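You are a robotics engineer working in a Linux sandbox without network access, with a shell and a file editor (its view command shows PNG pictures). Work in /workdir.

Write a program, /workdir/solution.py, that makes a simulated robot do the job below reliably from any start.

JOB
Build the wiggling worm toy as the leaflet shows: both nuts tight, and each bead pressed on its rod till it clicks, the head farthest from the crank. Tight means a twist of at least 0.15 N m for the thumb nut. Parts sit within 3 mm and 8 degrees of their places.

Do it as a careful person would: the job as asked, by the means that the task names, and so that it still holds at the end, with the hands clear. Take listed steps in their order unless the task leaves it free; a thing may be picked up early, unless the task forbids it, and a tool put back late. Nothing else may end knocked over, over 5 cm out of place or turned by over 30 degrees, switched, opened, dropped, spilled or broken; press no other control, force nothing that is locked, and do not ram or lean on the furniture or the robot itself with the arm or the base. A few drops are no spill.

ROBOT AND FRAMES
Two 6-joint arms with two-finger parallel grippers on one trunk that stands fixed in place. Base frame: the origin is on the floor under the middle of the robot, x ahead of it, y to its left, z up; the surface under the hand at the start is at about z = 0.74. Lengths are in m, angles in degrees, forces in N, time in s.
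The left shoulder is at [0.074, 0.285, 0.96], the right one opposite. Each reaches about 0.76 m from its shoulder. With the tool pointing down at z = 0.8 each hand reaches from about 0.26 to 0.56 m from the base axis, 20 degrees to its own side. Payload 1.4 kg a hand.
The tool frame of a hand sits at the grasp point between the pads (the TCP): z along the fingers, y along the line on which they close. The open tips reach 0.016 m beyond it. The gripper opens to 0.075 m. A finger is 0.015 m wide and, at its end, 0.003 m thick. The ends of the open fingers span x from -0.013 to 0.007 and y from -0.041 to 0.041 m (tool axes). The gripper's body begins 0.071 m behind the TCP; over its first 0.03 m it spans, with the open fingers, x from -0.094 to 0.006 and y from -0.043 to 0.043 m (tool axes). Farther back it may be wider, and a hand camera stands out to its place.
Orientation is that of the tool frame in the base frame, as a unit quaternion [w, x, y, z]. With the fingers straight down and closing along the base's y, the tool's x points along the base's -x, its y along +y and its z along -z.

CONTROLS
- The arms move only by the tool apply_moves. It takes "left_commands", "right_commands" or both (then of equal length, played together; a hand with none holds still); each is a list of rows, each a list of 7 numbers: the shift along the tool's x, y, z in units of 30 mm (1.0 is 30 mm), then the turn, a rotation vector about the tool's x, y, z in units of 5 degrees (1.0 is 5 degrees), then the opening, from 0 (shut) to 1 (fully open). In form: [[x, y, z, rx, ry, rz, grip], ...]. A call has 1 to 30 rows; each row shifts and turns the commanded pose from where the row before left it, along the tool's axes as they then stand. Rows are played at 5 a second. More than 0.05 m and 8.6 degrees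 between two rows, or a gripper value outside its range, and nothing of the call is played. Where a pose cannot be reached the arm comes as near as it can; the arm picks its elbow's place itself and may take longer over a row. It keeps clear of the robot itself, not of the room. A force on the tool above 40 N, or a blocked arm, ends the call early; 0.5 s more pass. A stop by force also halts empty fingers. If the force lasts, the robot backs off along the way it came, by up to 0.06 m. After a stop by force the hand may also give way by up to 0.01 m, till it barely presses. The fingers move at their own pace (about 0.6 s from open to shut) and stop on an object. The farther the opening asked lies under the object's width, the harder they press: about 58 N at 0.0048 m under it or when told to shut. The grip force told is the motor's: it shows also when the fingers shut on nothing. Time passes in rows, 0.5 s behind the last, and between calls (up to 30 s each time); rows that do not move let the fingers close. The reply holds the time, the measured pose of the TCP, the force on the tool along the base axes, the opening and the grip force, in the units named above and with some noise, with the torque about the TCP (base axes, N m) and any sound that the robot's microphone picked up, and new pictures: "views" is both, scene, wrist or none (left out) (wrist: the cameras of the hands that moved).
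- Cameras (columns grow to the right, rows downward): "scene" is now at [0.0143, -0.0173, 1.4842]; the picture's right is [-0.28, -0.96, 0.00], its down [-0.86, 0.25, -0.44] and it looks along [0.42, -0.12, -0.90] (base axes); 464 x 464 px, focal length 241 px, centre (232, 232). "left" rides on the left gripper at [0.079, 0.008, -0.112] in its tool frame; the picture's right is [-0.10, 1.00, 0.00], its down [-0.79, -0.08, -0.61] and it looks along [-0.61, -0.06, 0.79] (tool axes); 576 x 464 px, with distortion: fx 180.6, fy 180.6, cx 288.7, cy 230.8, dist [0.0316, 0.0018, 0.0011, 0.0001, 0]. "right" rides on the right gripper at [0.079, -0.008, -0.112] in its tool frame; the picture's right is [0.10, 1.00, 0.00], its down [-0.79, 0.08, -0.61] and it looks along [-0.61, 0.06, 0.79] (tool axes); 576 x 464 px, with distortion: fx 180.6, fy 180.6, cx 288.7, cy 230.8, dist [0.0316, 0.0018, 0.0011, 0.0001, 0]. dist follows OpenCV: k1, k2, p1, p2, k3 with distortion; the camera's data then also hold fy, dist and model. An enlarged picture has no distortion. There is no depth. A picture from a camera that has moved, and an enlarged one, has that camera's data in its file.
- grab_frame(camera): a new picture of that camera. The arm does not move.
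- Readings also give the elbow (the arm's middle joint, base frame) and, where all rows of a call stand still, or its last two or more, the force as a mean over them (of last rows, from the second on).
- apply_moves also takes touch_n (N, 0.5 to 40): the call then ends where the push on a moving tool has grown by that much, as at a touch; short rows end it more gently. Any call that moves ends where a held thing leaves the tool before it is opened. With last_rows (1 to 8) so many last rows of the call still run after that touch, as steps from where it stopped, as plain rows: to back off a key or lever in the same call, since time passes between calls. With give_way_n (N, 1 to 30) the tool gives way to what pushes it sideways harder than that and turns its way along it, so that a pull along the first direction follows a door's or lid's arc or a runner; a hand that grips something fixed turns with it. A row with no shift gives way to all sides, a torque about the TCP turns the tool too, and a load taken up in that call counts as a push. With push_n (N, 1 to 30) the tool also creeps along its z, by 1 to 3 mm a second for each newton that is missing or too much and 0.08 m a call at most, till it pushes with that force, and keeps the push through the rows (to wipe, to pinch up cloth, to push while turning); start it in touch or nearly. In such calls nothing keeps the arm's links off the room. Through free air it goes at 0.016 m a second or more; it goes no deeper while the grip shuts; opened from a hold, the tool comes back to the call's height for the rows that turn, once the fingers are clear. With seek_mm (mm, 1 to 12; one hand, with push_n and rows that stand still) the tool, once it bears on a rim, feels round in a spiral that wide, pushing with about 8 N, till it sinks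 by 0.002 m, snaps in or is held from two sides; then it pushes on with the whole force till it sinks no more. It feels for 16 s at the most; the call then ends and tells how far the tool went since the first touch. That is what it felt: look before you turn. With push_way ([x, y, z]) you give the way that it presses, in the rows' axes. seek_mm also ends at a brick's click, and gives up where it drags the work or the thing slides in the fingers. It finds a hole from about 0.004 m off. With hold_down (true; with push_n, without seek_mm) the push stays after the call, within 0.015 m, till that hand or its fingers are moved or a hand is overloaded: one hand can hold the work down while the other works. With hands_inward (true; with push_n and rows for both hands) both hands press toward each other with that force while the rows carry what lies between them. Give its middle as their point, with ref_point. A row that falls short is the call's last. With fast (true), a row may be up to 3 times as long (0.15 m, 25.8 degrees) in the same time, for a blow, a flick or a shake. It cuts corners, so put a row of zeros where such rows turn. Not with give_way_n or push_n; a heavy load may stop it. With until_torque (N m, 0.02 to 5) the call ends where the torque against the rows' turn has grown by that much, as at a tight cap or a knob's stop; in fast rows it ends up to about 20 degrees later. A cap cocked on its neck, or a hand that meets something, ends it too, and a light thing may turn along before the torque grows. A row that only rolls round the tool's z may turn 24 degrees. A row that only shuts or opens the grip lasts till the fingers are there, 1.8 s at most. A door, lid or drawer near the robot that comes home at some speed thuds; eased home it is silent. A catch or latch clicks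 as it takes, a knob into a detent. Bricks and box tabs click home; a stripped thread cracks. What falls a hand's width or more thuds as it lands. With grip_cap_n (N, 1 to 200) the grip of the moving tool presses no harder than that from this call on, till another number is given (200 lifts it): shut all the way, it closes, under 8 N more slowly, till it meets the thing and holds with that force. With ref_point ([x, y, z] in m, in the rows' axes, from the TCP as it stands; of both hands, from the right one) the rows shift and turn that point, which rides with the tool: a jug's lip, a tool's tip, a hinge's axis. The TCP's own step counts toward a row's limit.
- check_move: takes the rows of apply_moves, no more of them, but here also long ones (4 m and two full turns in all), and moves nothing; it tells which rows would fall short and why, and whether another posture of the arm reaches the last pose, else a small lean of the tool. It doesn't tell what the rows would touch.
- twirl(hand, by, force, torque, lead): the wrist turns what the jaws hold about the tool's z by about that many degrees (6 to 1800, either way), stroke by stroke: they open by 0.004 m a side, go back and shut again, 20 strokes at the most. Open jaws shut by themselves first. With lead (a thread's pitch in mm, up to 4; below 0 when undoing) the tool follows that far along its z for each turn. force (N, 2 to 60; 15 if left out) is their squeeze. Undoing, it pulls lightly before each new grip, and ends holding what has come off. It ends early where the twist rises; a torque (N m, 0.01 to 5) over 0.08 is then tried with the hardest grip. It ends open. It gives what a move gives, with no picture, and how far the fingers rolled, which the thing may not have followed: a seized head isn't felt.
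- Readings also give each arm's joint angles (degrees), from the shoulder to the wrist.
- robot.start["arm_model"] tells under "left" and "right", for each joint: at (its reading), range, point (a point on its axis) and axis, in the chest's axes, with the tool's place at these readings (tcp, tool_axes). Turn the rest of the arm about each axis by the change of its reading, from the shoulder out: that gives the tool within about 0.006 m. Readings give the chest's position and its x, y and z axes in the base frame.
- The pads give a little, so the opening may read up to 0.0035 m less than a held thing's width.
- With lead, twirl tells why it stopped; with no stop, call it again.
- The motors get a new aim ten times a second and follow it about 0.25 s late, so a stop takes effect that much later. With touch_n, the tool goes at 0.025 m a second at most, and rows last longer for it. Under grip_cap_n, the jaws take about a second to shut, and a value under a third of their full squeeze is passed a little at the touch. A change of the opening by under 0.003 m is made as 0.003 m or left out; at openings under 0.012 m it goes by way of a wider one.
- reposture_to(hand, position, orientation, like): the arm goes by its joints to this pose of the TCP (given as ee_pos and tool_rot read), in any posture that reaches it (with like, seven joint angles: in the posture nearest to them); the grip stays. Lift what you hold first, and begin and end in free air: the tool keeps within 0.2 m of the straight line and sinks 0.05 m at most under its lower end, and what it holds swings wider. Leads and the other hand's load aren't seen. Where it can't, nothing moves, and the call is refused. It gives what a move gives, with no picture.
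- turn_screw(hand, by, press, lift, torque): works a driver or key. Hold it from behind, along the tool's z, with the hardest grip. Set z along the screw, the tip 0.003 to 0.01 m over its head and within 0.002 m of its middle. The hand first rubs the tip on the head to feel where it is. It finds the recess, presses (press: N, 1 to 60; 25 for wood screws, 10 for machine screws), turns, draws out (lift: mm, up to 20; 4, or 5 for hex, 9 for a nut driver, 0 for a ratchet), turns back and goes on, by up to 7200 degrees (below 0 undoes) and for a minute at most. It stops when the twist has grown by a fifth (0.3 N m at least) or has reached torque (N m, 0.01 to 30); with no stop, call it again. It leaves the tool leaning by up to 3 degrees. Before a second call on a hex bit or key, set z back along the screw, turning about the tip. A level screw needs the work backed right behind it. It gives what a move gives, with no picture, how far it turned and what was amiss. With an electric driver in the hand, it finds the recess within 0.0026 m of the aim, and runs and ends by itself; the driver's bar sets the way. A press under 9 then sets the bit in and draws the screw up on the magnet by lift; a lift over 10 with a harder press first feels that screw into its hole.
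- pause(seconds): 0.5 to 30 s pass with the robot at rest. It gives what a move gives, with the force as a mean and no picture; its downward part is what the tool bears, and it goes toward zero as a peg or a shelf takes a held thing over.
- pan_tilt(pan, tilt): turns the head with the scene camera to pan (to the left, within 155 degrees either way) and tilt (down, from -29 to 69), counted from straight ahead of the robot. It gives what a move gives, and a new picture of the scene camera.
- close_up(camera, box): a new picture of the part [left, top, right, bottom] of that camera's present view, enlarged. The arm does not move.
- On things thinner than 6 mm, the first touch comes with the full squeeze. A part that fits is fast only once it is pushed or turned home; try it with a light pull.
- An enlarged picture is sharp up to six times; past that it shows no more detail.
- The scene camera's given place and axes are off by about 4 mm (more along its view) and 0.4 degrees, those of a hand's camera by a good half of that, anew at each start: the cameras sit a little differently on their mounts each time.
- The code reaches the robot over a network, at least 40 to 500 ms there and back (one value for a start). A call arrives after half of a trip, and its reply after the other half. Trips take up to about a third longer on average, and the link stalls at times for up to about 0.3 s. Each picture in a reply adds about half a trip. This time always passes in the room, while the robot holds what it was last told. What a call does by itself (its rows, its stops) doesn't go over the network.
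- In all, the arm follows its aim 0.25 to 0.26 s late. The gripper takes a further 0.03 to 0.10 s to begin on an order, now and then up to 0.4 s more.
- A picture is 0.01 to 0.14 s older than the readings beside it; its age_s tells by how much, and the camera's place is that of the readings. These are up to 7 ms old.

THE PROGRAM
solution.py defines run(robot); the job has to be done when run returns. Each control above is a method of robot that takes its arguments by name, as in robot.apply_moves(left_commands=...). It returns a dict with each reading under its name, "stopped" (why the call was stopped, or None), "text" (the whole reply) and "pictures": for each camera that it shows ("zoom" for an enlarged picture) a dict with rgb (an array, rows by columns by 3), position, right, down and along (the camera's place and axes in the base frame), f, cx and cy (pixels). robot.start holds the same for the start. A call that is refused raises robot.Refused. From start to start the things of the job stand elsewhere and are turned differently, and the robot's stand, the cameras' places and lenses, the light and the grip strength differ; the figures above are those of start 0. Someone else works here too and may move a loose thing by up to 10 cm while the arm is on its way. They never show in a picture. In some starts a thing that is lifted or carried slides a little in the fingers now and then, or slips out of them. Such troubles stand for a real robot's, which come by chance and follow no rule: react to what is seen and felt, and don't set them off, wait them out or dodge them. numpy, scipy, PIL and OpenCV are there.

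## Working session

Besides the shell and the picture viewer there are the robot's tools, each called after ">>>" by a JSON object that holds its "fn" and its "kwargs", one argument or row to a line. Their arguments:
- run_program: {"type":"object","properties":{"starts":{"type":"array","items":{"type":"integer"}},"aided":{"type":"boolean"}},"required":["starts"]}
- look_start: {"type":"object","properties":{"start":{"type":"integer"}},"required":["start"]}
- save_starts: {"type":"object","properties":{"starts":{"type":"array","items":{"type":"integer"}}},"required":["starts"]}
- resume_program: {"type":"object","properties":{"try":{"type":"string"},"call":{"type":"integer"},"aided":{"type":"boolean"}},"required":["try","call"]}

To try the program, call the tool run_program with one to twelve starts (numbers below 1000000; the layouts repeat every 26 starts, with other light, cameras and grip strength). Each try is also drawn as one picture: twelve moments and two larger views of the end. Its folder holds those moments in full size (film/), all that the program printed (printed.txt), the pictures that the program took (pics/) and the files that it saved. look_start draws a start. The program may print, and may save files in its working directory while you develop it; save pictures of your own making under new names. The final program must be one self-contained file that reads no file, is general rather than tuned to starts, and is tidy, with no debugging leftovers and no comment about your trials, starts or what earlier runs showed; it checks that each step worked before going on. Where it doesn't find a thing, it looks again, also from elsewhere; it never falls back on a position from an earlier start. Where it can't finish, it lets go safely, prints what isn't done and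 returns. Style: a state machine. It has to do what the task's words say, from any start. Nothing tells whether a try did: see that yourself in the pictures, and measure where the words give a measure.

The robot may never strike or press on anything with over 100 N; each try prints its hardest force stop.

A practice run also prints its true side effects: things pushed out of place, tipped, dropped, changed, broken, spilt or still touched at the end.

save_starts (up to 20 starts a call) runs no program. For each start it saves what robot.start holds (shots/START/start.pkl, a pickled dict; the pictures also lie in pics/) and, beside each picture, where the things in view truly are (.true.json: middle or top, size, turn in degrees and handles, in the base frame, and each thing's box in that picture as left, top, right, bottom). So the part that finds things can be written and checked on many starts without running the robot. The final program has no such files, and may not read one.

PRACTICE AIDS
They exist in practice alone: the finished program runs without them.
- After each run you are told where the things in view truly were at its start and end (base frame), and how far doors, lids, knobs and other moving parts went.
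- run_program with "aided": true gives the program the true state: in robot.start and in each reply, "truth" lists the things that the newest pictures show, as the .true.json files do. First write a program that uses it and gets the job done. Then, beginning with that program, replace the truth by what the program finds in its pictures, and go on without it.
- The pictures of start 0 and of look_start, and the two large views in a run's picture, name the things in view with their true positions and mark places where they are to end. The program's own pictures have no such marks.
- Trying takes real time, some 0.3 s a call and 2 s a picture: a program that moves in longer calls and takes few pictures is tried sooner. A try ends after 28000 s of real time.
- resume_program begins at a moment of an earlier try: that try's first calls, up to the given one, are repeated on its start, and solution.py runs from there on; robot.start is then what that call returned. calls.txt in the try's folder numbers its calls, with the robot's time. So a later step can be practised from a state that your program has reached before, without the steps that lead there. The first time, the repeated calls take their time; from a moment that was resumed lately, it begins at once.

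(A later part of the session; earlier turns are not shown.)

```bash
cd /workdir && cat src/find.py src/plan.py
```

```text
# ---------------------------------------------------------------- finding things
ROUGH = mm(6, 4, 3, 2, 1.2, 0.7, 0.5)
FINE = mm(2.5, 1.5, 0.8, 0.4)


def blobs(mask, least):
    """Middles (pixels) of a mask's patches of at least so many pixels."""
    _, _, stats, middles = cv2.connectedComponentsWithStats(mask.astype(np.uint8))
    return middles[1:][stats[1:, cv2.CC_STAT_AREA] >= least]


def mat_region(view):
    """Mask of all that lies within the mat's outline."""
    mask = grow(shrink(view.mat_mask(), 1), 5).astype(np.uint8)
    contours = cv2.findContours(mask, cv2.RETR_EXTERNAL, cv2.CHAIN_APPROX_SIMPLE)[0]
    region = np.zeros_like(mask)
    if contours:
        cv2.fillConvexPoly(region, cv2.convexHull(max(contours, key=cv2.contourArea)), 1)
    return region > 0


def rough_toy(view):
    """The toy's pose from its row of orange cams and its red crank, or None."""
    region = mat_region(view)
    cams = view.on_level(blobs(shrink(COLOURS["cam"](view) & region, 1), 20), MAT_Z + 0.046)
    if len(cams) < 8:
        return None
    near = [np.sort(np.linalg.norm(cams - c, axis=1))[1] < 0.04 for c in cams]
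    cams = cams[near, :2]
    if len(cams) < 7:
        return None
    middle = vec(*cams.mean(0), MAT_Z)
    along = np.r_[np.linalg.svd(cams - cams.mean(0))[2][0], 0]
    red = view.on_level(blobs(COLOURS["nut"](view) & region, 15), MAT_Z + 0.062)
    if not len(red):
        return None
    along *= min((1, -1), key=lambda s: np.linalg.norm((red - middle + 0.18 * s * along)[:, :2], axis=1).min())
    return Pose(np.c_[np.cross(along, EZ), along, EZ], middle)


def find_mat(views, near):
    """A crossing of the mat's grid close to a point, with the grid's direction."""
    points, ways = [], []
    for view in views:
        uv, n, _ = grid_points(view)
        points.append(view.on_level(uv, MAT_Z))
        ways.append(view.on_level(uv + n[:, ::-1] * (1, -1), MAT_Z) - points[-1])
    points, ways = np.vstack(points) - near, np.vstack(ways)
    yaw = np.degrees(np.angle(np.exp(4j * np.arctan2(ways[:, 1], ways[:, 0])).sum())) / 4

    def waves(a):
        return np.exp(2j * np.pi * (points @ turn(EZ, a))[:, :2] / GRID).sum(0)

    yaw = max(yaw + np.arange(-3, 3, 0.05), key=lambda a: np.abs(waves(a)).sum())
    return Pose(turn(EZ, yaw), near) @ Pose(None, np.r_[np.angle(waves(yaw)) * GRID / (2 * np.pi), 0])


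class Bench:
    """What is known of the work: the toy, the site where it first stood on the mat, and the parts."""

    def __init__(self, site):
        self.site, self.toy, self.parts = site, site, []

    def room(self, *without):
        boxes = [(self.toy, *box) for box in TOY_BOXES + STUDS]
        boxes += [(self.site, *box) for box in (RACK, HOLDER, MAT, TABLE)] + [(self.site @ LEAFLET[0], *LEAFLET[1:])]
        return Room(boxes, [part for part in self.parts if part not in without])

    def fitted(self, kind, place):
        return next((part for part in self.parts if (part.kind, part.place) == (kind, place)), None)

    def loose(self, kind):
        return [part for part in self.parts if part.kind == kind and part.place is None]

    def floor_under(self, point, inset=0.0):
        """Height of the mat or the table under a point."""
        p = (self.site.inv() @ point)[..., :2]
        return np.where(np.all((p > MAT[0][:2] + inset) & (p < MAT[1][:2] - inset), -1), MAT_Z, TABLE_Z)

    def in_sight(self, view, points, kind=None, toy=None):
        """Which points neither the kit's large pieces, other than a kind of part, nor the robot hide in a view."""
        screens = [(toy or self.toy, TOY_BOXES), (self.site, [RACK, HOLDER, MAT]), (self.site @ LEAFLET[0], [LEAFLET[1:]])]
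        screens += [(part.pose, [SCREENS[part.kind]]) for part in self.parts if part.kind in SCREENS.keys() - {kind}]
        seen = view.sample(view.project(points), view.blocked) < 0.5
        for pose, boxes in screens:
            back = pose.inv()
            seen &= ~behind(back @ points, back @ view.pose.p, boxes)
        return seen

    def fit(self, views, kind, pose, reaches, shift=0.004, tilt=4.0, axes=np.eye(3)):
        """Pose of a part near a guess, which is good to shift (m) and tilt (degrees) along each of the axes."""
        sigma = np.r_[np.broadcast_to(shift, 3), np.radians(np.broadcast_to(tilt, 3))]
        free = np.eye(6)[:, (sigma > 0) & (np.arange(6) < (3 if kind in BEADS else 6))]

        def at(x):
            return Pose(rot(axes @ free[3:] @ x) @ pose.R, pose.p + axes @ free[:3] @ x)

        def shape(x, view):
            now = at(x)
            rows, seen = OUTLINES[kind](now.inv() @ view.pose.p)
            return placed(now, rows), seen

        def sight(x, view, points):
            return self.in_sight(view, points, kind, at(x) if kind == "frame" else None)

        fit = Fit(views, shape, np.zeros(free.shape[1]), sigma @ free, reaches, COLOURS.get(kind), sight)
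        fit.pose = at(fit.x)
        return fit

    def move_toy(self, pose):
        shift, self.toy = pose @ self.toy.inv(), pose
        for part in self.parts:
            if part.place is not None:
                part.pose = shift @ part.pose

    def track_toy(self, views):
        """Follows the toy, which is light and slides: by its bar once that is on, else by its frame."""
        bar = self.fitted("bar", 0)
        kind, pose = ("bar", bar.pose) if bar else ("frame", self.toy)

        def fit_from(guess, reaches):
            return self.fit(views, kind, guess, reaches, mm(4, 4, 0), (0, 0, 1.5))

        fit = fit_from(pose, FINE)
        if fit.share < 0.55:
            guesses = [pose @ Pose(turn(EZ, yaw), mm(x, y, 0)) for x, y, yaw in
                       ((0, 0, 0), (8, 0, 0), (-8, 0, 0), (0, 8, 0), (0, -8, 0), (0, 0, 3), (0, 0, -3))]
            other = max((fit_from(guess, np.r_[ROUGH[:3], FINE]) for guess in guesses), key=lambda f: f.share)
            fit = other if other.share > fit.share + 0.05 else fit
        log("   toy", kind, (pose.inv() @ fit.pose).p[:2] * 1e3, np.degrees(rotvec(pose.R.T @ fit.pose.R)[2]), fit.share, fit.count)  # DEV
        dbg("toy", views, fit, toy=self.toy, pose=fit.pose)  # DEV
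        if fit.share > 0.4 and fit.count > 40:
            self.move_toy(fit.pose @ pose.inv() @ self.toy)
            return True
        return False

    def round_spots(self, view, kind, near=None, radius=0.0):
        """Places where something round of the kind's size and colour seems to lie, best first."""
        size, height = (NUT_R, NUT_HALF) if kind == "nut" else (BEAD_R, BEAD_FLAT)
        x, y = np.meshgrid(np.arange(-0.23, 0.32, 0.003), np.arange(-0.56, 0.45, 0.003))
        X = self.site @ np.c_[x.ravel(), y.ravel(), np.zeros(x.size)]
        if near is not None:
            X = X[np.linalg.norm((X - near)[:, :2], axis=1) < radius]
        X[:, 2] = self.floor_under(X) + height
        mask = COLOURS[kind](view).astype(np.float32)
        X = X[view.inside(view.project(X), 5) & (view.scale(X) * size > 7)]
        X = X[view.sample(view.project(X), cv2.blur(mask, (15, 15))) > 0.4]
        X = X[self.in_sight(view, X + 0.004 * EZ)]
        u = np.cross(X - view.pose.p, view.pose.R[:, 1])
        v = np.cross(X - view.pose.p, u)
        u, v = (size * a / np.linalg.norm(a, axis=1, keepdims=True) for a in (u, v))
        a = np.arange(16)[:, None] * np.pi / 8
        uv = view.project(X)
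        spokes = (view.project(X + u) - uv)[:, None] * np.cos(a) + (view.project(X + v) - uv)[:, None] * np.sin(a)
        core, inner, outer = (uv[:, None] + k * spokes for k in (0.45, 0.78, 1.22))
        fill = (view.sample(core, mask).mean(1) + view.sample(inner, mask).mean(1)) / 2
        step = np.linalg.norm(np.sqrt(view.sample(inner) + 4) - np.sqrt(view.sample(outer) + 4), axis=2)
        rim = np.minimum(step / 1.6, 1).mean(1)
        spots = []
        for i in np.argsort(-(fill + rim - 0.5 * view.sample(outer, mask).mean(1))):
            if fill[i] > 0.68 and rim[i] > 0.7 and all(norm(X[i] - s) > 0.018 for s in spots):
                spots.append(X[i])
        return spots[:10]

    def resting_tilts(self, point, reach, tilt):
        """Ways for a flat part to lie at a point: level, or leaning over an edge of the mat."""
        p = self.site.inv() @ point
        ways = [np.eye(3)]
        for out, gap in ((-EX, p[0] - MAT[0][0]), (-EY, p[1] - MAT[0][1]), (EY, MAT[1][1] - p[1])):
            if abs(gap) < reach:
                ways.append(turn(np.cross(EZ, self.site.R @ out), tilt))
        return ways

    def find_round(self, views, kind, near=None, radius=0.0):
        """Fits of the loose nuts, or beads of a kind, that the views show."""
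        found = []
        for view in views:
            for spot in self.round_spots(view, kind, near, radius):
                if any(norm(spot - f.pose.p) < 0.02 for f in found):
                    continue
                guesses = [Pose(None, spot)]
                if kind == "nut":
                    edgewise = view.on_level(view.project(spot), MAT_Z + 0.0035)
                    guesses += [Pose(R, edgewise) for R in self.resting_tilts(spot, 0.02, 32)[1:]]
                fit = max((self.fit(views, kind, g, ROUGH[1:], mm(5, 5, 2), (5, 5, 15)) for g in guesses),
                          key=lambda f: f.share)
                if fit.share > 0.6 and fit.count > 35 and all(norm(fit.pose.p - f.pose.p) > 0.02 for f in found):
                    found.append(fit)
        return found

    def find_bar(self, views):
        """Fits of the loose guide bar, found by its row of holes."""
        holes = []
        for view in views:
            size = 2 * int(0.008 * view.scale(self.site.p)) + 1
            around = cv2.morphologyEx(view.val, cv2.MORPH_CLOSE, np.ones((size, size), np.uint8))
            brown = (COLOURS["bar"](view) & (view.val > 0.6 * around)).astype(np.float32)
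            for X in view.on_level(blobs(view.val < 0.55 * around, size ** 2 / 14), MAT_Z + 2 * BAR_HALF[2]):
                rim = view.project(ring(X, EZ, 0.009, 16)[:, :3])
                if view.inside(rim).all() and view.sample(rim, brown).mean() > 0.9:
                    if all(norm(X - h) > 0.008 for h in holes):
                        holes.append(X)
        pattern, best = np.array(ROD_Y + list(STUD_Y)), (6.5, None)
        for a, b in itertools.combinations(holes, 2):
            for y in pattern if norm(b - a) > 0.11 else ():
                gaps = np.linalg.norm((a + np.outer(pattern - y, unit(b - a)))[:, None] - np.array(holes), axis=2)
                score = tukey(gaps.min(1), 0.008).sum()
                best = max(best, (score, (a - y * unit(b - a), unit(b - a))), key=lambda c: c[0])
        if best[1] is None:
            return []
        top, along = best[1]
        along *= np.sign(along @ self.site.R[:, 1])
        level = np.c_[np.cross(along, EZ), along, EZ]
        guesses = []
        for R in self.resting_tilts(top, 0.025, 22):
            for drop in (0, 0.004, 0.009):
                p = views[0].on_level(views[0].project(top), top[2] - drop)
                guesses.append(Pose(R @ level, p - BAR_HALF[2] * R[:, 2]))
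        fit = max((self.fit(views, "bar", g, ROUGH[2:]) for g in guesses), key=lambda f: f.share)
        return [fit] if fit.share > 0.5 else []


# ---------------------------------------------------------------- choosing a grip
Grasp = collections.namedtuple("Grasp", "tool in_hand width cost")
Plan = collections.namedtuple("Plan", "arm grasp goal cost")
ROUND = [turn(EZ, a) for a in range(0, 360, 15)]


def holds(part):
    """Where a part may be pinched, in its own axes: point, closing line, thickness there, cost."""
    up = part.pose.R[2]
    if part.kind == "card":
        return [(vec(0, k * TOOTH, 0.026), s * EX, 0.003, 0.4 * abs(k)) for k in range(-2, 3) for s in (1, -1)]
    if part.kind == "bar":
        way = EX if abs(up[2]) > abs(up[0]) else EZ
        return [(0.015 * k * EY, s * way, 2 * BAR_HALF @ way, 0.5 * abs(k)) for k in range(-2, 3) for s in (1, -1)]
    if part.kind == "nut":
        return [(0 * EZ, R[:, 0], 0.025, 0.0) for R in ROUND[1::2]]
    if part.kind == "rod" and abs(up[2]) > 0.9:
        return [(0.025 * np.sign(up[2]) * EZ, R[:, 0], 2 * ROD_R, 0.0) for R in ROUND]
    if part.kind == "rod":
        return [(z * EZ, s * unit(np.cross(up, EZ)), 2 * ROD_R, 0.0) for z in mm(25, -25) for s in (1, -1)]
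    ways = [part.pose.R.T @ R[:, 0] for R in ROUND]
    return [(0 * EZ, way, 2 * BEAD_R, abs(way[2])) for way in ways if abs(way[2]) < 0.65]


def grasps(bench, part, pitches=np.arange(-32, 70, 6)):
    """Poses of the hand that take a part; the fingertips stay just off the mat."""
    found = []
    for point, way, width, cost in holds(part):
        for lean in {"card": (0, 5, 10, 15, 20, -5, -10, -15, -20), "bar": (0, 6, -6)}.get(part.kind, (0,)):
            pose = part.pose @ Pose().turned(turn(EY, lean), mm(0, 0, 5))
            y = pose.R @ way
            if abs(y[2]) > 0.45:
                continue
            z = unit(y[2] * y - EZ)
            for pitch in pitches:
                R = np.c_[np.cross(y, z), y, z] @ turn(EY, -pitch)
                tool = Pose(R, pose @ point - R @ PAD)
                if tool.p[2] < MAT_Z + 0.03:
                    tips = tool @ [(x, s * (width / 2 + 0.005), z) for x, _, z in FINGER_FACE for s in (1, -1)]
                    rise = max(np.max(bench.floor_under(tips, -0.003) - tips[:, 2]) + 0.0015, 0)
                    if rise > 0.0065:
                        continue
                    tool = tool.shifted(rise * EZ)
                found.append(Grasp(tool, tool.inv() @ pose, width, cost + abs(lean) / 5 + ((pitch - 22) / 35) ** 2))
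    return found


def best_plan(arms, room, part, options, goals, lift, entry):
    """The easiest of some grasps and goals. The hand must also reach a lift above the one and an entry above the other."""
    ranked = []
    for arm, grasp in itertools.product(arms, options):
        taking = arm.strain(grasp.tool.shifted(lift * EZ))
        if taking < np.inf:
            back, cost = grasp.in_hand.inv(), grasp.cost + max(taking, arm.strain(grasp.tool))
            ranked += [Plan(arm, grasp, goal, cost + extra + arm.strain((goal @ back).shifted(entry * EZ)))
                       for goal, extra in goals]

    def crowding(arm, tool, width, rise):
        if arm.strain(tool) == np.inf:
            return np.inf
        gap = min(arm.clearance(room, tool.shifted(h * EZ), width) + 0.002 * (h == 0) for h in (0, 0.003, rise / 2, rise))
        return np.inf if gap < 0.002 else 0.002 / gap

    best, taking = None, {}
    for plan in sorted(ranked, key=lambda p: p.cost):
        if plan.cost >= (best.cost if best else np.inf):
            break
        arm, grasp = plan.arm, plan.grasp
        if (arm, id(grasp)) not in taking:
            taking[arm, id(grasp)] = crowding(arm, grasp.tool, grasp.width + 0.012, lift)
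        cost = plan.cost + taking[arm, id(grasp)]
        if cost < (best.cost if best else np.inf):
            cost += crowding(arm, plan.goal @ grasp.in_hand.inv(), grasp.width + 0.002, entry)
            if cost < (best.cost if best else np.inf):
                best = plan._replace(cost=cost)
    return best
```

```bash
cd /workdir && cat src/arm.py
```

```text
# ---------------------------------------------------------------- an arm
JAWS = 0.075
PAD = mm(0, 0, 9.5)  # middle of the fingertips' pads in the tool's axes
# A finger's edges and the balls that fill it, with y counted from its pad; then the balls of the rest of the hand.
FINGER_BACK = np.array([(6.5, 2.73, 15), (6.5, 7.39, -11), (6.5, 16.23, -32)]) / 1000
FINGER_FACE = np.array([(6.5, 0, 16), (-5, 0.07, 16), (-13, -0.18, 6.6), (-30, 0.87, -11.5)]) / 1000
FINGER_BALLS = np.array([(4.7, 1.3, 14.2, 1.9), (-3.5, 1.3, 14.2, 1.9), (4, 1.8, 7, 2.6), (-3, 1.8, 7, 2.6),
                         (-10, 1.8, 6, 2.6), (3, 2.7, -2, 3.5), (-7, 2.7, -2, 3.5), (-18, 2.7, -3, 3.5),
                         (2, 3.5, -12, 5), (-11, 3.5, -12, 5), (-26, 3.5, -13, 5), (0, 6, -25, 8), (-18, 6, -25, 8),
                         (-38, 5, -24, 8), (-3, 9, -43, 12), (-26, 9, -43, 12), (-52, 6, -37, 12), (-76, 4, -45, 13),
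                         (-8, 6, -63, 15), (-42, 6, -63, 15), (-76, 4, -63, 15)]) / 1000
HAND_BALLS = np.array([(x, y, -90, 27) for x in (-16, -44, -72) for y in (-21, 21)]
                      + [(-44, 0, -125, 38), (-44, 0, -166, 42), (25, 0, -125, 16), (55, 0, -125, 16),
                         (86, -8, -121, 24), (86, 8, -121, 24)]) / 1000


def finger_outline(width):
    rows = [edge(a, b, n) for line, counts in ((FINGER_BACK, (12, 12)), (FINGER_FACE, (5, 6, 12)))
            for a, b, n in zip(line, line[1:], counts)] + [edge(mm(6.5, 0.5, 16), mm(6.5, 2.1, 16), 4)]
    rows = np.vstack(rows) + np.r_[width / 2 * EY, 0, 0, 0]
    return np.vstack([rows, rows * (1, -1, 1, 1, -1, 1)])


def hand_balls(width):
    finger = FINGER_BALLS + (0, width / 2, 0, 0)
    return np.vstack([finger, finger * (1, -1, 1, 1), HAND_BALLS])


def eased(n):
    return 0.5 - 0.5 * np.cos(np.pi * np.arange(1, n + 1) / n)


class Arm:
    """An arm, moved by where its hand truly is. The motors' readings are off by joint offsets, by sag under
    the arm's weight and by play; a Kalman filter learns these from what the hand's camera sees of the mat."""
    LAG = vec(0.15, 0.27, 0.19, 0.16, 0.18, 0.2)  # degrees by which friction makes each joint trail its aim
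    PLAY = vec(0.12, 0.1, 0.1, 0.15, 0.15, 0.2)
    PRIOR = np.r_[PLAY, [3.0] * 6, 0.2, 0.2, 1.0, 1.0, 0.008, 0.008, 0.002]
    STIFFNESS = vec(80, 80, 80, 10, 10, 10)
    MASSES = (1.47, 0.98, 0.47, 0.4, 0.6)

    def __init__(self, robot, side):
        self.robot, self.side = robot, side
        self.chain, self.camera = Chain(side), Camera(robot, side)
        self.errors, self.doubt = np.zeros(len(self.PRIOR)), np.diag(self.PRIOR ** 2)
        self.read(robot.start)
        self.aim, self.lag, self.opening = self.chain.pose(self.q), np.zeros(6), JAWS
        self.told_mount = self.mount = self.aim.inv() @ self.camera.first.told
        self.mat, self.fixes, self.fixed_at = None, 0, self.q
        self.held, self.in_hand = None, None
        self.rest = Pose(tool_axes(-15 * self.chain.sign, 20), (0.28, -0.36 * self.chain.sign, 1.10))

    # ---- where the hand is
    def read(self, reply):
        w, x, y, z = reply[self.side + "_tool_rot"]
        self.q = self.chain.solve(Pose(Rotation.from_quat([x, y, z, w]).as_matrix(), reply[self.side + "_ee_pos"]))[0]
        self.force = vec(*reply.get(self.side + "_mean force", reply[self.side + "_wrist_force"]))
        self.moment = vec(*reply[self.side + "_moment"])
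        self.width = reply[self.side + "_gripper_width"]
        self.reply = reply

    def error_terms(self, q):
        """How the filter's angle errors add to the joint angles in a posture."""
        points, axes, tool = self.chain.joints(q)
        middles = np.vstack([(points[1:5] + points[2:6]) / 2, tool @ mm(-44, 0, -90)])
        levers = (middles[None] - points[:, None]) * np.triu(np.ones((6, 6)))[:, 1:, None]
        moment = np.tensordot(levers, self.MASSES, (1, 0))
        torque = 9.81 * (axes[:, 1] * moment[:, 0] - axes[:, 0] * moment[:, 1])
        return np.hstack([np.eye(6), np.eye(6), np.diag(torque)[:, 1:5]])

    def true_pose(self, q):
        return self.chain.pose(q + self.error_terms(q) @ self.errors[:-3]).shifted(self.errors[-3:])

    def angles(self, T):
        """The readings at which the hand truly has a pose."""
        q = true = self.chain.solve(T.shifted(-self.errors[-3:]))[0]
        for _ in range(2):
            q = true - self.error_terms(q) @ self.errors[:-3]
        return q

    @property
    def tool(self):
        return self.true_pose(self.q)

    @property
    def load(self):
        """Pose of the held part."""
        return self.tool @ self.in_hand

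    def picture(self, way, focal):
        view = self.camera.view(way, focal)
        self.q = self.chain.solve(view.told @ self.told_mount.inv())[0]
        view.pose = self.mount
        finger = np.vstack([FINGER_BACK, FINGER_FACE, mm(6.5, 0, -60), mm(6.5, 22, -60), mm(-70, 0, -40)])
        for piece in ((0, 1, 3, 4, 5), (1, 2, 5, 6, 7, 8, 9)):
            for s in (1, -1):
                view.block((finger[list(piece)] + self.width / 2 * EY) * (1, s, 1))
        view.pose = self.tool @ self.mount
        return view

    def zoom(self, point, size):
        """An enlarged picture that shows about size (m) round a point."""
        way = (self.tool @ self.mount).inv() @ point
        return self.picture(way, self.camera.first.h * max(way[2], 0.05) / size)

    def look(self):
        """A wide picture, with which the hand's pose is corrected if it shows enough of the mat."""
        view = self.picture(vec(0, -0.52, 1), 320)
        fade = np.r_[[0.7 * np.exp(-norm(self.q - self.fixed_at) / 20)] * 6, np.ones(len(self.PRIOR) - 6)]
        self.errors, self.fixed_at = self.errors * fade, self.q
        self.doubt = self.doubt * np.outer(fade, fade) + np.diag((1 - fade ** 2) * self.PRIOR ** 2)
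        guess = self.tool @ self.mount
        found = fit_grid([view], self.mat, guess, *((0.02, 8.0) if self.fixes < 3 else (0.008, 3.0)))
        view.located = found is not None and (self.fixes < 3 or guess.gap(found[0])[0] < 0.015)
        if view.located:
            pose, info = found
            points, axes, _ = self.chain.joints(self.q)
            J = np.radians(np.vstack([np.cross(axes, guess.p - points).T, axes.T]))
            H = np.c_[J @ self.error_terms(self.q), np.eye(6, 3)]
            noise = 1.5 * np.linalg.inv(info) + np.diag([0.00008 ** 2] * 3 + [0.0003 ** 2] * 3)
            gain = self.doubt @ H.T @ np.linalg.inv(H @ self.doubt @ H.T + noise)
            before = self.tool  # DEV
            self.errors = self.errors + gain @ np.r_[pose.p - guess.p, rotvec(pose.R @ guess.R.T)]
            guess = self.tool @ self.mount
            if self.fixes < 3:
                self.errors = self.errors + gain @ np.r_[pose.p - guess.p, rotvec(pose.R @ guess.R.T)]
            self.doubt = self.doubt - gain @ H @ self.doubt
            self.fixes += 1
            log("   look", self.side, (self.tool.p - before.p) * 1e3, np.degrees(rotvec(self.tool.R @ before.R.T)), vec(*fit_grid.last))  # DEV
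        else:  # DEV
            log("   look", self.side, "no grid", found and guess.gap(found[0]))  # DEV
        view.pose = self.tool @ self.mount
        return view

    def find_fingers(self):
        """Corrects the camera's place on the hand by where it sees the fingertips."""
        views = []
        for width in (0.022, 0.06):
            self.grip(width)
            views.append(self.picture(vec(0, 0.07, 1), 650))
            views[-1].pose, views[-1].width = self.told_mount, self.width

        def shape(x, view):
            rows = finger_outline(view.width) + np.r_[x, 0, 0, 0]
            return rows, np.ones(len(rows), bool)

        def dark(view):
            on = [(0.0065, s * (view.width / 2 + 0.006), z) for s in (-1, 1) for z in mm(-20, -25, -30)]
            return (view.val < 1.35 * np.median(view.sample(view.project(on), view.val)) + 0.03) & (view.sat < 0.33)

        fit = max((Fit(views, shape, y * EY, [0.01] * 3, mm(4, 3, 2, 1, 0.5, 0.3), dark) for y in mm(-4, 0, 4)),
                  key=lambda f: f.share)
        log("fingers", self.side, fit.x * 1e3, fit.share)  # DEV
        if fit.share > 0.5:
            self.mount = self.told_mount.shifted(-fit.x)
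        return fit.share > 0.5

    # ---- what the arm can do
    def strain(self, T):
        """How awkward a pose is for the arm: 0 at best, infinite where it is out of reach."""
        q, spare = self.chain.solve(T.shifted(-self.errors[-3:]))
        q = q - self.errors[6:12]
        margin = min(np.min(q - self.chain.LOW), np.min(self.chain.HIGH - q))
        if spare < 0.002 or margin < 2:
            return np.inf
        return 4 / margin + ((q[4] - 90) / 70) ** 2 + (q[5] / 130) ** 2

    def clearance(self, room, T, width, load=None):
        """Least gap between the room and the hand at a pose, with balls that it carries (tool axes)."""
        balls = hand_balls(width) if load is None else np.vstack([hand_balls(width), load])
        points = self.chain.joints(self.chain.solve(T)[0])[0]
        links = np.c_[[points[3], (2 * points[3] + points[2]) / 3], [0.045, 0.04]]
        return room.clearance(np.vstack([moved_balls(T, balls), links]))

    def bulk(self):
        """Balls that fill the arm as it stands."""
        points = self.chain.joints(self.q)[0]
        links = np.vstack([np.linspace(a, b, 8) for a, b in zip(points[1:4], points[2:5])])
        return np.vstack([moved_balls(self.tool, hand_balls(self.width)), np.c_[links, np.full(len(links), 0.045)]])

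    # ---- moving
    def send(self, aims, **options):
        """Plays one row for each aim. Tells whether all were played."""
        for first in range(0, len(aims), 30):
            rows = []
            for aim in aims[first:first + 30]:
                step, self.aim = self.aim.inv() @ aim, aim
                rows.append([*map(float, step.p / 0.03), *map(float, np.degrees(rotvec(step.R)) / 5),
                             float(np.clip(self.opening / JAWS, 0, 1))])
            self.read(self.robot.apply_moves(**{self.side + "_commands": rows}, **options))
            if self.reply["stopped"] or "out of reach" in self.reply["text"]:
                log("   STOPPED", self.reply["stopped"])  # DEV
                self.aim, self.lag = self.chain.pose(self.q), np.zeros(6)
                return False
        return True

    def follow(self, postures, free=True, wait=1, **options):
        """Goes through joint angles, each aimed at so that friction brings the joints to rest on them.
        In free air, where the arm comes to rest also tells where the motors' aim is."""
        aims, last = [], self.q
        for q in postures:
            self.lag, last = np.clip(self.lag + 1.5 * (q - last), -self.LAG, self.LAG), q
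            start, aim = aims[-1] if aims else self.aim, self.chain.pose(q + self.lag)
            n = int(max(vec(*start.gap(aim)) / (0.048, 8.3))) + 1
            aims += [start.towards(aim, (k + 1) / n) for k in range(n)]
        played = self.send(aims + aims[-1:] * wait, **options)
        if played and free:
            seen = self.chain.pose(self.q + self.lag)
            self.aim = self.aim.towards(seen, min(0.45 + self.aim.gap(seen)[0] / 0.008, 1))
        return played

    def move(self, T, speed=0.06, **options):
        """Goes straight to a pose."""
        start = self.tool
        n = int(max(vec(*start.gap(T)) / (0.2 * speed, 4))) + 1
        return self.follow([self.angles(start.towards(T, (k + 1) / n)) for k in range(n)], **options)

    def settle(self, T, within=0.0009, points=(PAD,), tries=4):
        """Corrects the hand's pose till some points (tool axes) are close to where they belong."""
        for _ in range(tries):
            miss = (self.tool @ points - T @ points) * (1, 1, 0.5)
            if np.linalg.norm(miss, axis=1).max() < within:
                return True
            self.move(T)
        return False

    def push(self, T, force, point, rows=4, wait=2):
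        """Aims beyond a pose by as much as the soft joints need to exert a force at a point."""
        q = self.angles(T)
        torque = self.chain.jacobian(q).T @ np.r_[force, np.cross(point - T.p, force)]
        start, end = self.chain.solve(self.aim)[0], q + np.degrees(torque / self.STIFFNESS)
        return self.send([self.chain.pose(start + (end - start) * min((k + 1) / rows, 1)) for k in range(rows + wait)])

    def route(self, room, T):
        """Joint angles along a clear way to a pose, or None: straight, or by two raised poses on the way."""
        width = self.width if self.held else max(self.width, self.opening)
        load = moved_balls(self.in_hand, self.held.balls()) if self.held else None
        ends = [(end.p, self.clearance(room, end, width, load) - 0.0015) for end in (self.tool, T)]
        last = self.angles(T)

        def raised(share, height):
            low = self.true_pose(self.q + share * (last - self.q))
            high, inward = low.shifted(max(height - low.p[2], 0) * EZ), unit((self.chain.base - low.p) * (1, 1, 0))
            near = (high.shifted(d * inward) for d in np.arange(0, 0.2, 0.005))
            return self.angles(next((pose for pose in near if self.strain(pose) < np.inf), low))

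        def clear(pose):
            need = min(min(gap + 0.1 * norm(pose.p - p) for p, gap in ends), 0.009)
            return self.clearance(room, pose, width, load) > need

        lowest = min(p[2] for p, _ in ends)
        for rise, shares in itertools.product(np.arange(0, 0.3, 0.025), ((0, 1), (0.25, 1), (0, 0.75), (0.25, 0.75))):
            stops = np.array([self.q] + [raised(share, lowest + rise) for share in shares] + [last])
            dense = np.vstack([np.linspace(a, b, 10) for a, b in zip(stops, stops[1:])])
            poses = [self.chain.pose(q) for q in dense]
            rows = np.cumsum([0] + [max(vec(*a.gap(b)) / (0.024, 5.2)) + 1e-6 for a, b in zip(poses, poses[1:])])

            def along(parts):
                return np.array([np.interp(parts * rows[-1], rows, column) for column in dense.T]).T

            if all(clear(self.true_pose(q)) for q in along(np.linspace(0, 1, int(3 * rows[-1]) + 3))):
                return along(eased(int(rows[-1]) + 3))
        return None

    def travel(self, room, T):
        way = self.route(room, T)
        if way is None:  # DEV
            log("   NO ROUTE", self.side, self.tool.p, T.p)  # DEV
        return way is not None and self.follow(way, wait=2) and self.tool.gap(T)[0] < 0.015

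    def grip(self, width, force=200):
        self.opening = width
        self.send([self.aim] * 2, grip_cap_n=force)


class Head:
    """The scene camera. Its pose is corrected by the mat's grid."""

    def __init__(self, robot, arms):
        self.robot, self.arms, self.camera, self.pose = robot, arms, Camera(robot, "scene"), None

    def turn(self, pan, tilt):
        self.pose = View(self.robot.pan_tilt(pan=float(pan), tilt=float(tilt))["pictures"]["scene"]).told

    def zoom(self, point, size):
        way = self.pose.inv() @ point
        return self.place(self.camera.view(way, self.camera.first.h * way[2] / size))

    def place(self, view):
        """Gives a view the camera's pose and marks what the robot hides in it."""
        view.pose = self.pose
        view.blocked[:] = 0
        view.block([(x, y, TRUNK[0][1][2]) for x in (0, TRUNK[0][1][0]) for y in (-0.44, 0.44)])
        balls = np.vstack([arm.bulk() for arm in self.arms])
        balls = balls[(self.pose.inv() @ balls[:, :3])[:, 2] > 0.1]
        for (u, v), r in zip(view.project(balls[:, :3]), view.scale(balls[:, :3]) * (balls[:, 3] + 0.003)):
            cv2.circle(view.blocked, (int(u), int(v)), int(r), 1.0, -1)
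        return view
```

```bash
cd /workdir && cat exp/y0.py exp/y1.py tools/build.py tools/show.py tools/d.py tools/lg; tools/lg 013_start15 | tail -60
```

```text
class X:
    def __init__(s,robot):
        s.robot=robot; s.arms=[Arm(robot,k) for k in ('left','right')]
        for a in s.arms: a.travel(Room(),a.rest)
        h=s.h=Head(robot,s.arms); h.turn(0,57)
        over=h.zoom(vec(.48,0,MAT_Z),.9); toy=rough_toy(over)
        V=[h.zoom(toy@vec(dx,dy,0),.36) for dx in (-.11,.1) for dy in (-.3,-.06,.18)]
        mat=find_mat(V,toy.p); P,_=fit_grid(V,mat,h.pose,.01,.5)
        d=h.pose.p-P.p; d=(d-.8*P.R[:,2]*d[2]/P.R[2,2])*(1,1,0); mat=mat.shifted(d); h.pose=P.shifted(d)
        for v in V+[over]: h.place(v)
        b=Bench(rough_toy(over)); b=s.b=Bench(b.fit(V,'frame',b.toy,mm(10,8,6,4,3,2,1,.7),mm(10,10,0),(0,0,3)).pose)
        b.parts=[Part('card',b.site@Pose(None,CARD_START))]+[Part('rod',b.site@Pose(None,h+ROD_HALF*EZ)) for h in RACK_HOLES]
        b.parts+=[Part('bar',f.pose) for f in b.find_bar(V)]
        for k in ('nut',)+BEADS: b.parts+=[Part(k,f.pose) for f in b.find_round(V,k)]
        log(b.site.p*1e3,len(b.parts))
        for a in s.arms:
            a.mat=mat; g=a.chain.sign
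            for i,(x,y,z,yaw,pitch) in enumerate(((-.08,-.17,.2,0,15),(-.07,-.1,.15,60,25),(-.07,-.03,.14,20,35))):
                a.travel(b.room(),b.site@Pose(tool_axes(g*yaw,pitch),(x,g*y,z))); a.look()
                if i==0: a.find_fingers()
            a.travel(b.room(),a.rest)
    def show(s,tag):
        a=s.a; log(tag,'tool',(s.b.toy.inv()@a.tool).p*1e3,'aim-read',(a.aim.p-a.chain.pose(a.q).p)*1e3,'F',a.force,'M',a.moment,'w',a.width*1e3,a.reply[a.side+'_gripper_force'])
    def pick(s,part,goals,lift,entry,size):
        b=s.b
        for k in range(3):
            t=time.process_time(); plan=best_plan(s.arms,b.room(part),part,grasps(b,part),goals,lift,entry); a=s.a=plan.arm; g=plan.grasp
            log('PLAN',part.kind,a.side,plan.cost,a.angles(g.tool),angle(g.tool.R[:,2],-EZ),time.process_time()-t)
            for o in s.arms:
                if o is not a and o.tool.gap(o.rest)[0]>.03: o.travel(b.room(),o.rest)
            a.opening=g.width+(.03 if part.kind in('rod','card') else .02)
            assert a.travel(b.room(),g.tool.shifted(lift*EZ))
            V=[a.look(),a.zoom(g.tool@PAD,size)]
            flat=part.kind!='card' and part.kind!='rod'
            f=b.fit(V,part.kind,part.pose,ROUGH,mm(4,4,.5),(3,3,15 if part.kind=='nut' else 2)); dbg('pick_'+part.kind,V,f,pose=f.pose,toy=b.toy)
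            log('seen',(f.pose.p-part.pose.p)*1e3,np.degrees(rotvec(f.pose.R@part.pose.R.T)),f.share,f.count)
            if f.share>.45: break
            F=b.find_round(V[:1],part.kind,part.pose.p,.12); log('search',len(F)); part.pose=F[0].pose
        T=f.pose@part.pose.inv()@g.tool; part.pose=f.pose
        a.opening=g.width+.012
        a.settle(T.shifted(.018*EZ),.0015); a.move(T.shifted(.004*EZ),.04); a.look(); a.settle(T,.001,tries=3); s.show('at'); log('miss',(a.tool.p-T.p)*1e3)
        a.grip(0); s.show('gripped')
        a.held=part; a.in_hand=Pose(g.in_hand.R,(a.tool.inv()@T@g.in_hand).p*(1,0,1))
        a.move(T.shifted(lift*EZ),.04); s.show('lifted'); s.in_hand([a.look()],size)
        return plan.goal
    def views(s): return [s.a.look(),s.h.zoom(s.b.toy@mm(0,0,60),.35)]
    def in_hand(s,V,size):
        a=s.a; k=a.held.kind; V=V+[a.zoom(a.tool@PAD if k!='rod' else a.load.p,size)]; a.held.pose=a.load
        f=s.b.fit(V,k,a.load,FINE,mm(1.5,.7,1.5),(1,3,1) if k in('card','bar') else 4,a.tool.R); dbg('hand_'+k,V,f,pose=f.pose,tool=a.tool)
        log('   in hand',f.x[:3]*1e3,np.degrees(f.x[3:]),f.share,f.count)
        a.in_hand=a.tool.inv()@f.pose; a.held.pose=a.load
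    def put(s,goal,entry,keys,size,depth=.007):
        a,b=s.a,s.b; goal=b.toy.inv()@goal; keys=np.array(keys)
        s.goal,s.keys=goal,keys; at,err=s.at,s.err
        assert a.travel(b.room(a.held),at(entry+.012)); V=s.views(); a.held.pose=a.load; b.track_toy(V); s.in_hand(V,size)
        for k in range(5):
            a.settle(at(entry+.003),points=a.in_hand@keys); a.look(); a.settle(at(entry+.003),points=a.in_hand@keys); err('hover')
            a.move(at(entry-depth),.015,free=False); e=err('peck')
            V=s.views(); s.in_hand(V,size); b.track_toy(V); e=err('peck seen')
            if e[:,2].max()<entry*1e3-3 or a.held.kind not in('card','bar','rod'): break
    def at(s,h): return (s.b.toy@s.goal).shifted(h*EZ)@s.a.in_hand.inv()
    def err(s,tag): e=(s.a.load@s.keys-s.b.toy@s.goal@s.keys)*1e3; log(tag,*e,'F',s.a.force); return e
    def release(s,place,gap=.006):
        a,b=s.a,s.b; part=a.held; part.pose=a.load; a.grip(a.width+gap+.002); a.held=None; part.place=place; s.show('open')
        a.move(a.tool.shifted(.03*EZ),.04); V=s.views(); b.track_toy(V)
        f=b.fit(V,part.kind,part.pose,ROUGH,.003,2); part.pose=f.pose; log('placed',(b.toy.inv()@f.pose).p*1e3,np.degrees(rotvec(b.toy.R.T@f.pose.R)),f.share,truth_near(f.pose.p)); dbg('placed',V,f,pose=f.pose,toy=b.toy)
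def save(s,name='ck'):
    import types; m=types.ModuleType(__name__); m.__dict__.update(globals()); old=sys.modules.get(__name__); sys.modules[__name__]=m
    class P(pickle.Pickler):
        def persistent_id(self,o): return 'robot' if isinstance(o,Spy) else None
    P(open(f"{name}{_LOG['calls']}.pkl",'wb')).dump(s); log('CHECKPOINT',_LOG['calls'])
def restore(robot,run,n):
    import types; m=types.ModuleType(__name__); m.__dict__.update(globals()); sys.modules[__name__]=m
    class U(pickle.Unpickler):
        def persistent_load(self,i): return robot
    _LOG['calls']=n
    return U(open(f'/workdir/runs/{run}/ck{n}.pkl','rb')).load()
def run(robot):
    s=X(Spy(robot)); b=s.b; save(s)
    g=s.pick(b.loose('card')[0],[(b.toy@Pose(None,CARD_HOME),0)],.032,.034,.12)
    s.put(g,.022,[mm(0,118,0),mm(0,-118,0)],.12); s.a.move(s.at(-.004),.02,free=False); s.err('down'); s.release(0,.004); save(s)
    g=s.pick(b.loose('bar')[0],[(b.toy@Pose(None,mm(0,0,83)),0)],.035,.045,.12)
    s.put(g,.033,[mm(0,146,-9),mm(0,-146,-9)],.12); s.a.move(s.at(.012),.02,free=False); s.err('down');s.a.move(s.at(-.004),.02,free=False); s.err('down'); s.release(0); save(s)
    g=s.pick(b.loose('nut')[0],[(b.toy@Pose(R,mm(0,-146,98.5)),0) for R in ROUND],.03,.027,.06); save(s)
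    s.put(g,.015,[mm(0,0,-6.5)],.06); save(s)
import sys,os
mode=sys.argv[1]; os.chdir('/workdir')
names=['head','kin']+(['dev'] if mode!='final' else [])+['view','fit','kit','find','arm','plan','job']
s=''.join(open(f'src/{n}.py').read() for n in names if os.path.exists(f'src/{n}.py'))
if mode=='final': s=''.join(l for l in s.splitlines(True) if not l.rstrip().endswith('# DEV'))
for extra in sys.argv[2:]: s+='\n'+(open(extra).read() if extra.endswith('.py') else extra+'\n')
compile(s,'solution.py','exec')
open('solution.py' if mode!='lib' else 'tools/lib.py','w').write(s)
print(len(s.splitlines()),'lines')
"""show.py run pattern... : montage of dbg views with fit marks"""
import sys,glob,pickle,cv2,numpy as np
sys.path.insert(0,'/workdir/tools')
from d import mont
args=sys.argv[1:]; opt={a.split('=')[0]:float(a.split('=')[1]) for a in args if '=' in a}; args=[a for a in args if '=' not in a]
ims=[];labels=[]
for pat in args[1:]:
    for f in sorted(glob.glob(f'/workdir/runs/{args[0]}/dbg/*{pat}*.pkl')):
        V,extra=pickle.load(open(f,'rb'))
        if 'v' in opt: V=[V[int(opt['v'])]]
        for v in V:
            im=cv2.imdecode(v['jpg'],1)[...,::-1].copy()
            if v['marks'] is not None and opt.get('m',1):
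                for p,g in zip(*v['marks']): cv2.circle(im,(int(p[0]*8),int(p[1]*8)),9,(0,255,255) if g else (255,0,255),-1,cv2.LINE_AA,3)
            if v['pts'] is not None and opt.get('m',1):
                c=(np.array(v['pts'])-v['p'])@v['R']; uv=v['f']*c[:,:2]/np.maximum(c[:,2:],1e-3)+v['c']
                for p in np.clip(uv,-1e4,1e4): cv2.circle(im,(int(p[0]*8),int(p[1]*8)),9,(255,255,255),-1,cv2.LINE_AA,3)
            ims.append(im[::-1,::-1] if im.shape[1]>500 else im); labels.append(f.split('/')[-3][-7:]+' '+f.split('/')[-1][:-4])
n=int(opt.get('n',12)); k=int(opt.get('k',0))
print(len(ims)); mont(ims[k:k+n],int(opt.get('c',3)),opt.get('s',.85),labels=labels[k:k+n])
import pickle,sys,numpy as np,cv2
from PIL import Image,ImageDraw
np.set_printoptions(precision=2,suppress=True,linewidth=200)
def load(r): return pickle.load(open(f'/workdir/runs/{r}/data.pkl','rb'))
def mont(ims,cols,sc=1,out='/workdir/v/a.png',labels=None):
    ims=[Image.fromarray(np.ascontiguousarray(i).astype(np.uint8)).convert('RGB') for i in ims]
    ims=[i.resize((int(i.width*sc),int(i.height*sc)),Image.LANCZOS) for i in ims]
    w=max(i.width for i in ims); h=max(i.height for i in ims)
    M=Image.new('RGB',(w*cols,h*((len(ims)+cols-1)//cols))); d=ImageDraw.Draw(M)
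    for k,i in enumerate(ims):
        M.paste(i,((k%cols)*w,(k//cols)*h)); d.text(((k%cols)*w+3,(k//cols)*h+3),str(labels[k] if labels else k),fill=(255,255,0))
    M.save(out)
def draw(view,fit=None,pts=None,sc=2,crop=None):
    im=cv2.resize(view.rgb,None,fx=sc,fy=sc,interpolation=cv2.INTER_CUBIC)
    def dot(p,c): cv2.circle(im,tuple(int(round(x)) for x in np.clip((np.array(p)+.5)*sc*8-4,-1e5,1e5)),10,c,-1,cv2.LINE_AA,3)
    if pts is not None:
        for p in view.project(pts): dot(p,(255,0,255))
    if fit is not None and fit.count:
        k=0
        for v,rows,found in fit.marks:
            if v is view:
                for p,g in zip(found,fit.good[k:]): dot(p,(0,255,255) if g else (255,0,0))
            k+=len(rows)
    if crop is not None:
        u,v=view.project(crop[0])*sc; h=crop[1]; im=cv2.getRectSubPix(im,(2*h,2*h),(float(u),float(v)))
    return im
#!/bin/bash
# lg run [grep -v pattern]
grep -vE "${2:- look }" /workdir/runs/$1/log.txt | sed 's/  */ /g; s/\[ /[/g; s/ \]/]/g' | cut -c1-${3:-220}
[63 84] peck [2.52 -1.02 21.54] [2.45 -1.02 23.18] F [-0.3 -0.4 2.5]
[66 84] in hand [0.02 -0.05 0.05] [0.06 0.09 -0.02] 0.842 245
[66 84] toy frame [-0. 0.01] -0.006 0.885 340
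[66 84] peck seen [2.04 -2.19 21.87] [1.65 -2.19 23.86] F [-0.3 -0.4 2.5]
[73 92] hover [-0.47 0.17 25.61] [-0.5 0.17 25.73] F [-1.4 0.9 -0.9]
[74 93] peck [-0.24 -1.58 17.5] [0.29 -1.57 19.37] F [-2.5 1.9 2.5]
[77 93] in hand [0.16 0.02 0.12] [0.01 0.01 0.12] 0.809 229
[77 93] toy frame [-0. -0.05] 0.001 0.886 335
[77 93] peck seen [0.44 -1.12 17.41] [0.64 -1.1 20.39] F [-2.5 1.9 2.5]
[80 96] hover [-0.25 0.49 23.66] [-0.05 0.49 23.88] F [1.4 0. -0.4]
[81 98] peck [2.22 -0.99 21.35] [3.07 -0.98 22.33] F [0.8 0.2 2.4]
[84 98] in hand [-0.04 -0.02 -0.16] [-0.01 0.09 -0.1] 0.828 240
[84 98] toy frame [0. 0.03] -0.006 0.881 340
[84 98] peck seen [1.94 -1.56 21.95] [2.88 -1.55 23.14] F [0.8 0.2 2.4]
[91 105] hover [0.2 0.34 24.91] [0.64 0.34 25.05] F [-1.4 1.4 0.8]
[92 106] peck [0.84 -0.82 18.21] [1.21 -0.81 20.1] F [0.4 0.9 1.9]
[95 106] in hand [-0.13 0.26 -0.57] [-0.31 -0.28 0.2] 0.801 229
[95 106] toy frame [0.03 -0.06] -0.0 0.899 340
[95 106] peck seen [0.6 -1.54 18.03] [0.41 -1.51 21.77] F [0.4 0.9 1.9]
[96 109] down [-1.04 -1.24 7.92] [-0.51 -1.2 12.14] F [-3.5 3.6 7.3]
[97 110] open tool [-31.41 2.06 50.47] aim-read [-2.17 1.82 -7.87] F [-0.15 1.1 2.67] M [0.02 0.05 -0.02] w 8.6 0.1
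[100 112] toy frame [0.01 -0.04] 0.024 0.89 348
[100 112] placed [-34.2 -0.63 18.35] [-0.36 3.91 -0.15] 0.536 ('grass card', array([6.07, -3.03, 16.65]), {'yaw': -90.0, 'tilt': 0})
[100 112] CHECKPOINT 100
[100 112] PLAN bar right 0.992 [59.31 35.23 107.56 21.71 83.13 -26.11] 16.02 0.151
[104 125] seen [0.58 -0.71 -0.06] [0.65 0.12 0.35] 0.569 178
[110 131] at tool [-144.36 -2.4 19.42] aim-read [-0.16 -0.41 -1.45] F [-0.3 0.5 1.1] M [0.01 0.02 0.] w 44.0 0.2
[110 131] miss [0.62 0.69 -0.06]
[111 132] gripped tool [-144.66 -2.39 19.33] aim-read [0.14 -0.41 -1.35] F [0.16 1.31 0.84] M [-0.08 0.02 -0.02] w 31.3 50.9
[112 134] lifted tool [-147.2 -5.41 51.86] aim-read [0.78 1.1 2.54] F [-0.9 -1. -2.3] M [0.07 0.01 0.01] w 31.3 50.9
[114 134] in hand [0.94 -0.01 0.88] [0.46 0.34 0.32] 0.493 135
[117 138] toy frame [0.02 0.03] 0.042 0.89 340
[118 138] in hand [0.27 0.13 0.85] [-0.32 -0.05 0.12] 0.664 303
[126 146] hover [-0.16 -0.12 34.65] [-0.44 -0.13 34.79] F [1.7 1.5 0.6]
[127 148] peck [1.13 -0.76 29.06] [0.6 -0.76 27.62] F [3.7 5. 0.7]
[130 148] in hand [-0.12 -0.21 -0.88] [-0.01 -0.03 0.] 0.635 296
[130 148] toy frame [-0.01 -0.03] 0.009 0.891 277
[130 148] peck seen [-0.31 -0.2 29.32] [-0.26 -0.19 27.62] F [3.7 5. 0.7]
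[131 150] down [0.28 0.66 15.39] [-0.01 0.67 13.71] F [-0.4 0. 0.6]
[132 152] down [0.61 -0.38 0.48] [-0.24 -0.39 -0.66] F [1.1 1. 1.2]
[133 153] open tool [-0.71 -2.23 89.97] aim-read [-0.04 0.56 -3.89] F [-1.25 -0.72 0.58] M [-0.05 -0.01 -0.01] w 39.4 0.0
[136 155] toy bar [-0.56 0.11] 0.275 0.654 278
[136 155] placed [-0.14 0.17 83.53] [0.1 -0.51 -0.17] 0.643 ('guide bar', array([3.56, -4.2 , -0.53]), {'yaw': -90.0, 'tilt': 0})
[136 155] CHECKPOINT 136
[136 155] PLAN nut right 1.694 [34.22 19.55 136.28 1.82 84.32 -16.79] 22.086 0.824
[139 160] seen [0. -1.52 -0.66] [1.5 0.92 1.07] 0.707 106
[145 166] at tool [-91.35 -162.46 18.62] aim-read [-1.33 -1.47 -0.86] F [-0.5 0.3 0.] M [0.04 0. -0.02] w 37.3 0.1
[145 166] miss [0.59 0.42 -0.05]
[146 167] gripped tool [-92.34 -162.25 18.53] aim-read [-0.33 -1.67 -0.76] F [0.57 0.23 0.42] M [-0.04 0.04 -0.02] w 24.3 50.7
[147 169] lifted tool [-92.6 -163.93 48.05] aim-read [2.18 0.28 2.22] F [-0.5 -0.6 -3.] M [0.06 -0.04 -0.01] w 24.3 51.0
[149 169] in hand [-0.92 0.11 2.31] [-0.09 0.73 0.23] 0.846 88
[149 169] CHECKPOINT 149
[152 173] toy bar [-0.08 -0.14] -0.003 0.669 409
[153 173] in hand [-0.06 -0. 0.19] [0.03 0.33 -0.11] 0.861 99
[156 176] hover [-0.33 -0.02 18.07] F [-0.4 0.4 -0.3]
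[157 177] peck [0.22 0.12 6.84] F [0. 0.9 0.5]
[160 177] in hand [0.36 -0.06 -0.42] [-0.09 0.32 -0.09] 0.922 107
[160 177] toy bar [0.03 0.01] 0.004 0.678 358
[160 177] peck seen [-0.33 -0.19 7.38] F [0. 0.9 0.5]
[160 177] CHECKPOINT 160
```

```bash
cd /workdir && ls runs/013_start15 runs/013_start15/film | head -40; python3 tools/show.py 013_start15 0160_ 0153_ c=3 s=.8 m=0
```

```text
runs/013_start15:
calls.txt
ck100.pkl
ck136.pkl
ck149.pkl
ck160.pkl
ck32.pkl
dbg
film
film.png
log.txt
pics
printed.txt
solution.py

runs/013_start15/film:
00_0s.png
01_9s.png
02_32s.png
03_43s.png
04_64s.png
05_75s.png
06_90s.png
07_101s.png
08_125s.png
09_140s.png
10_169s.png
11_178s.png
8
```

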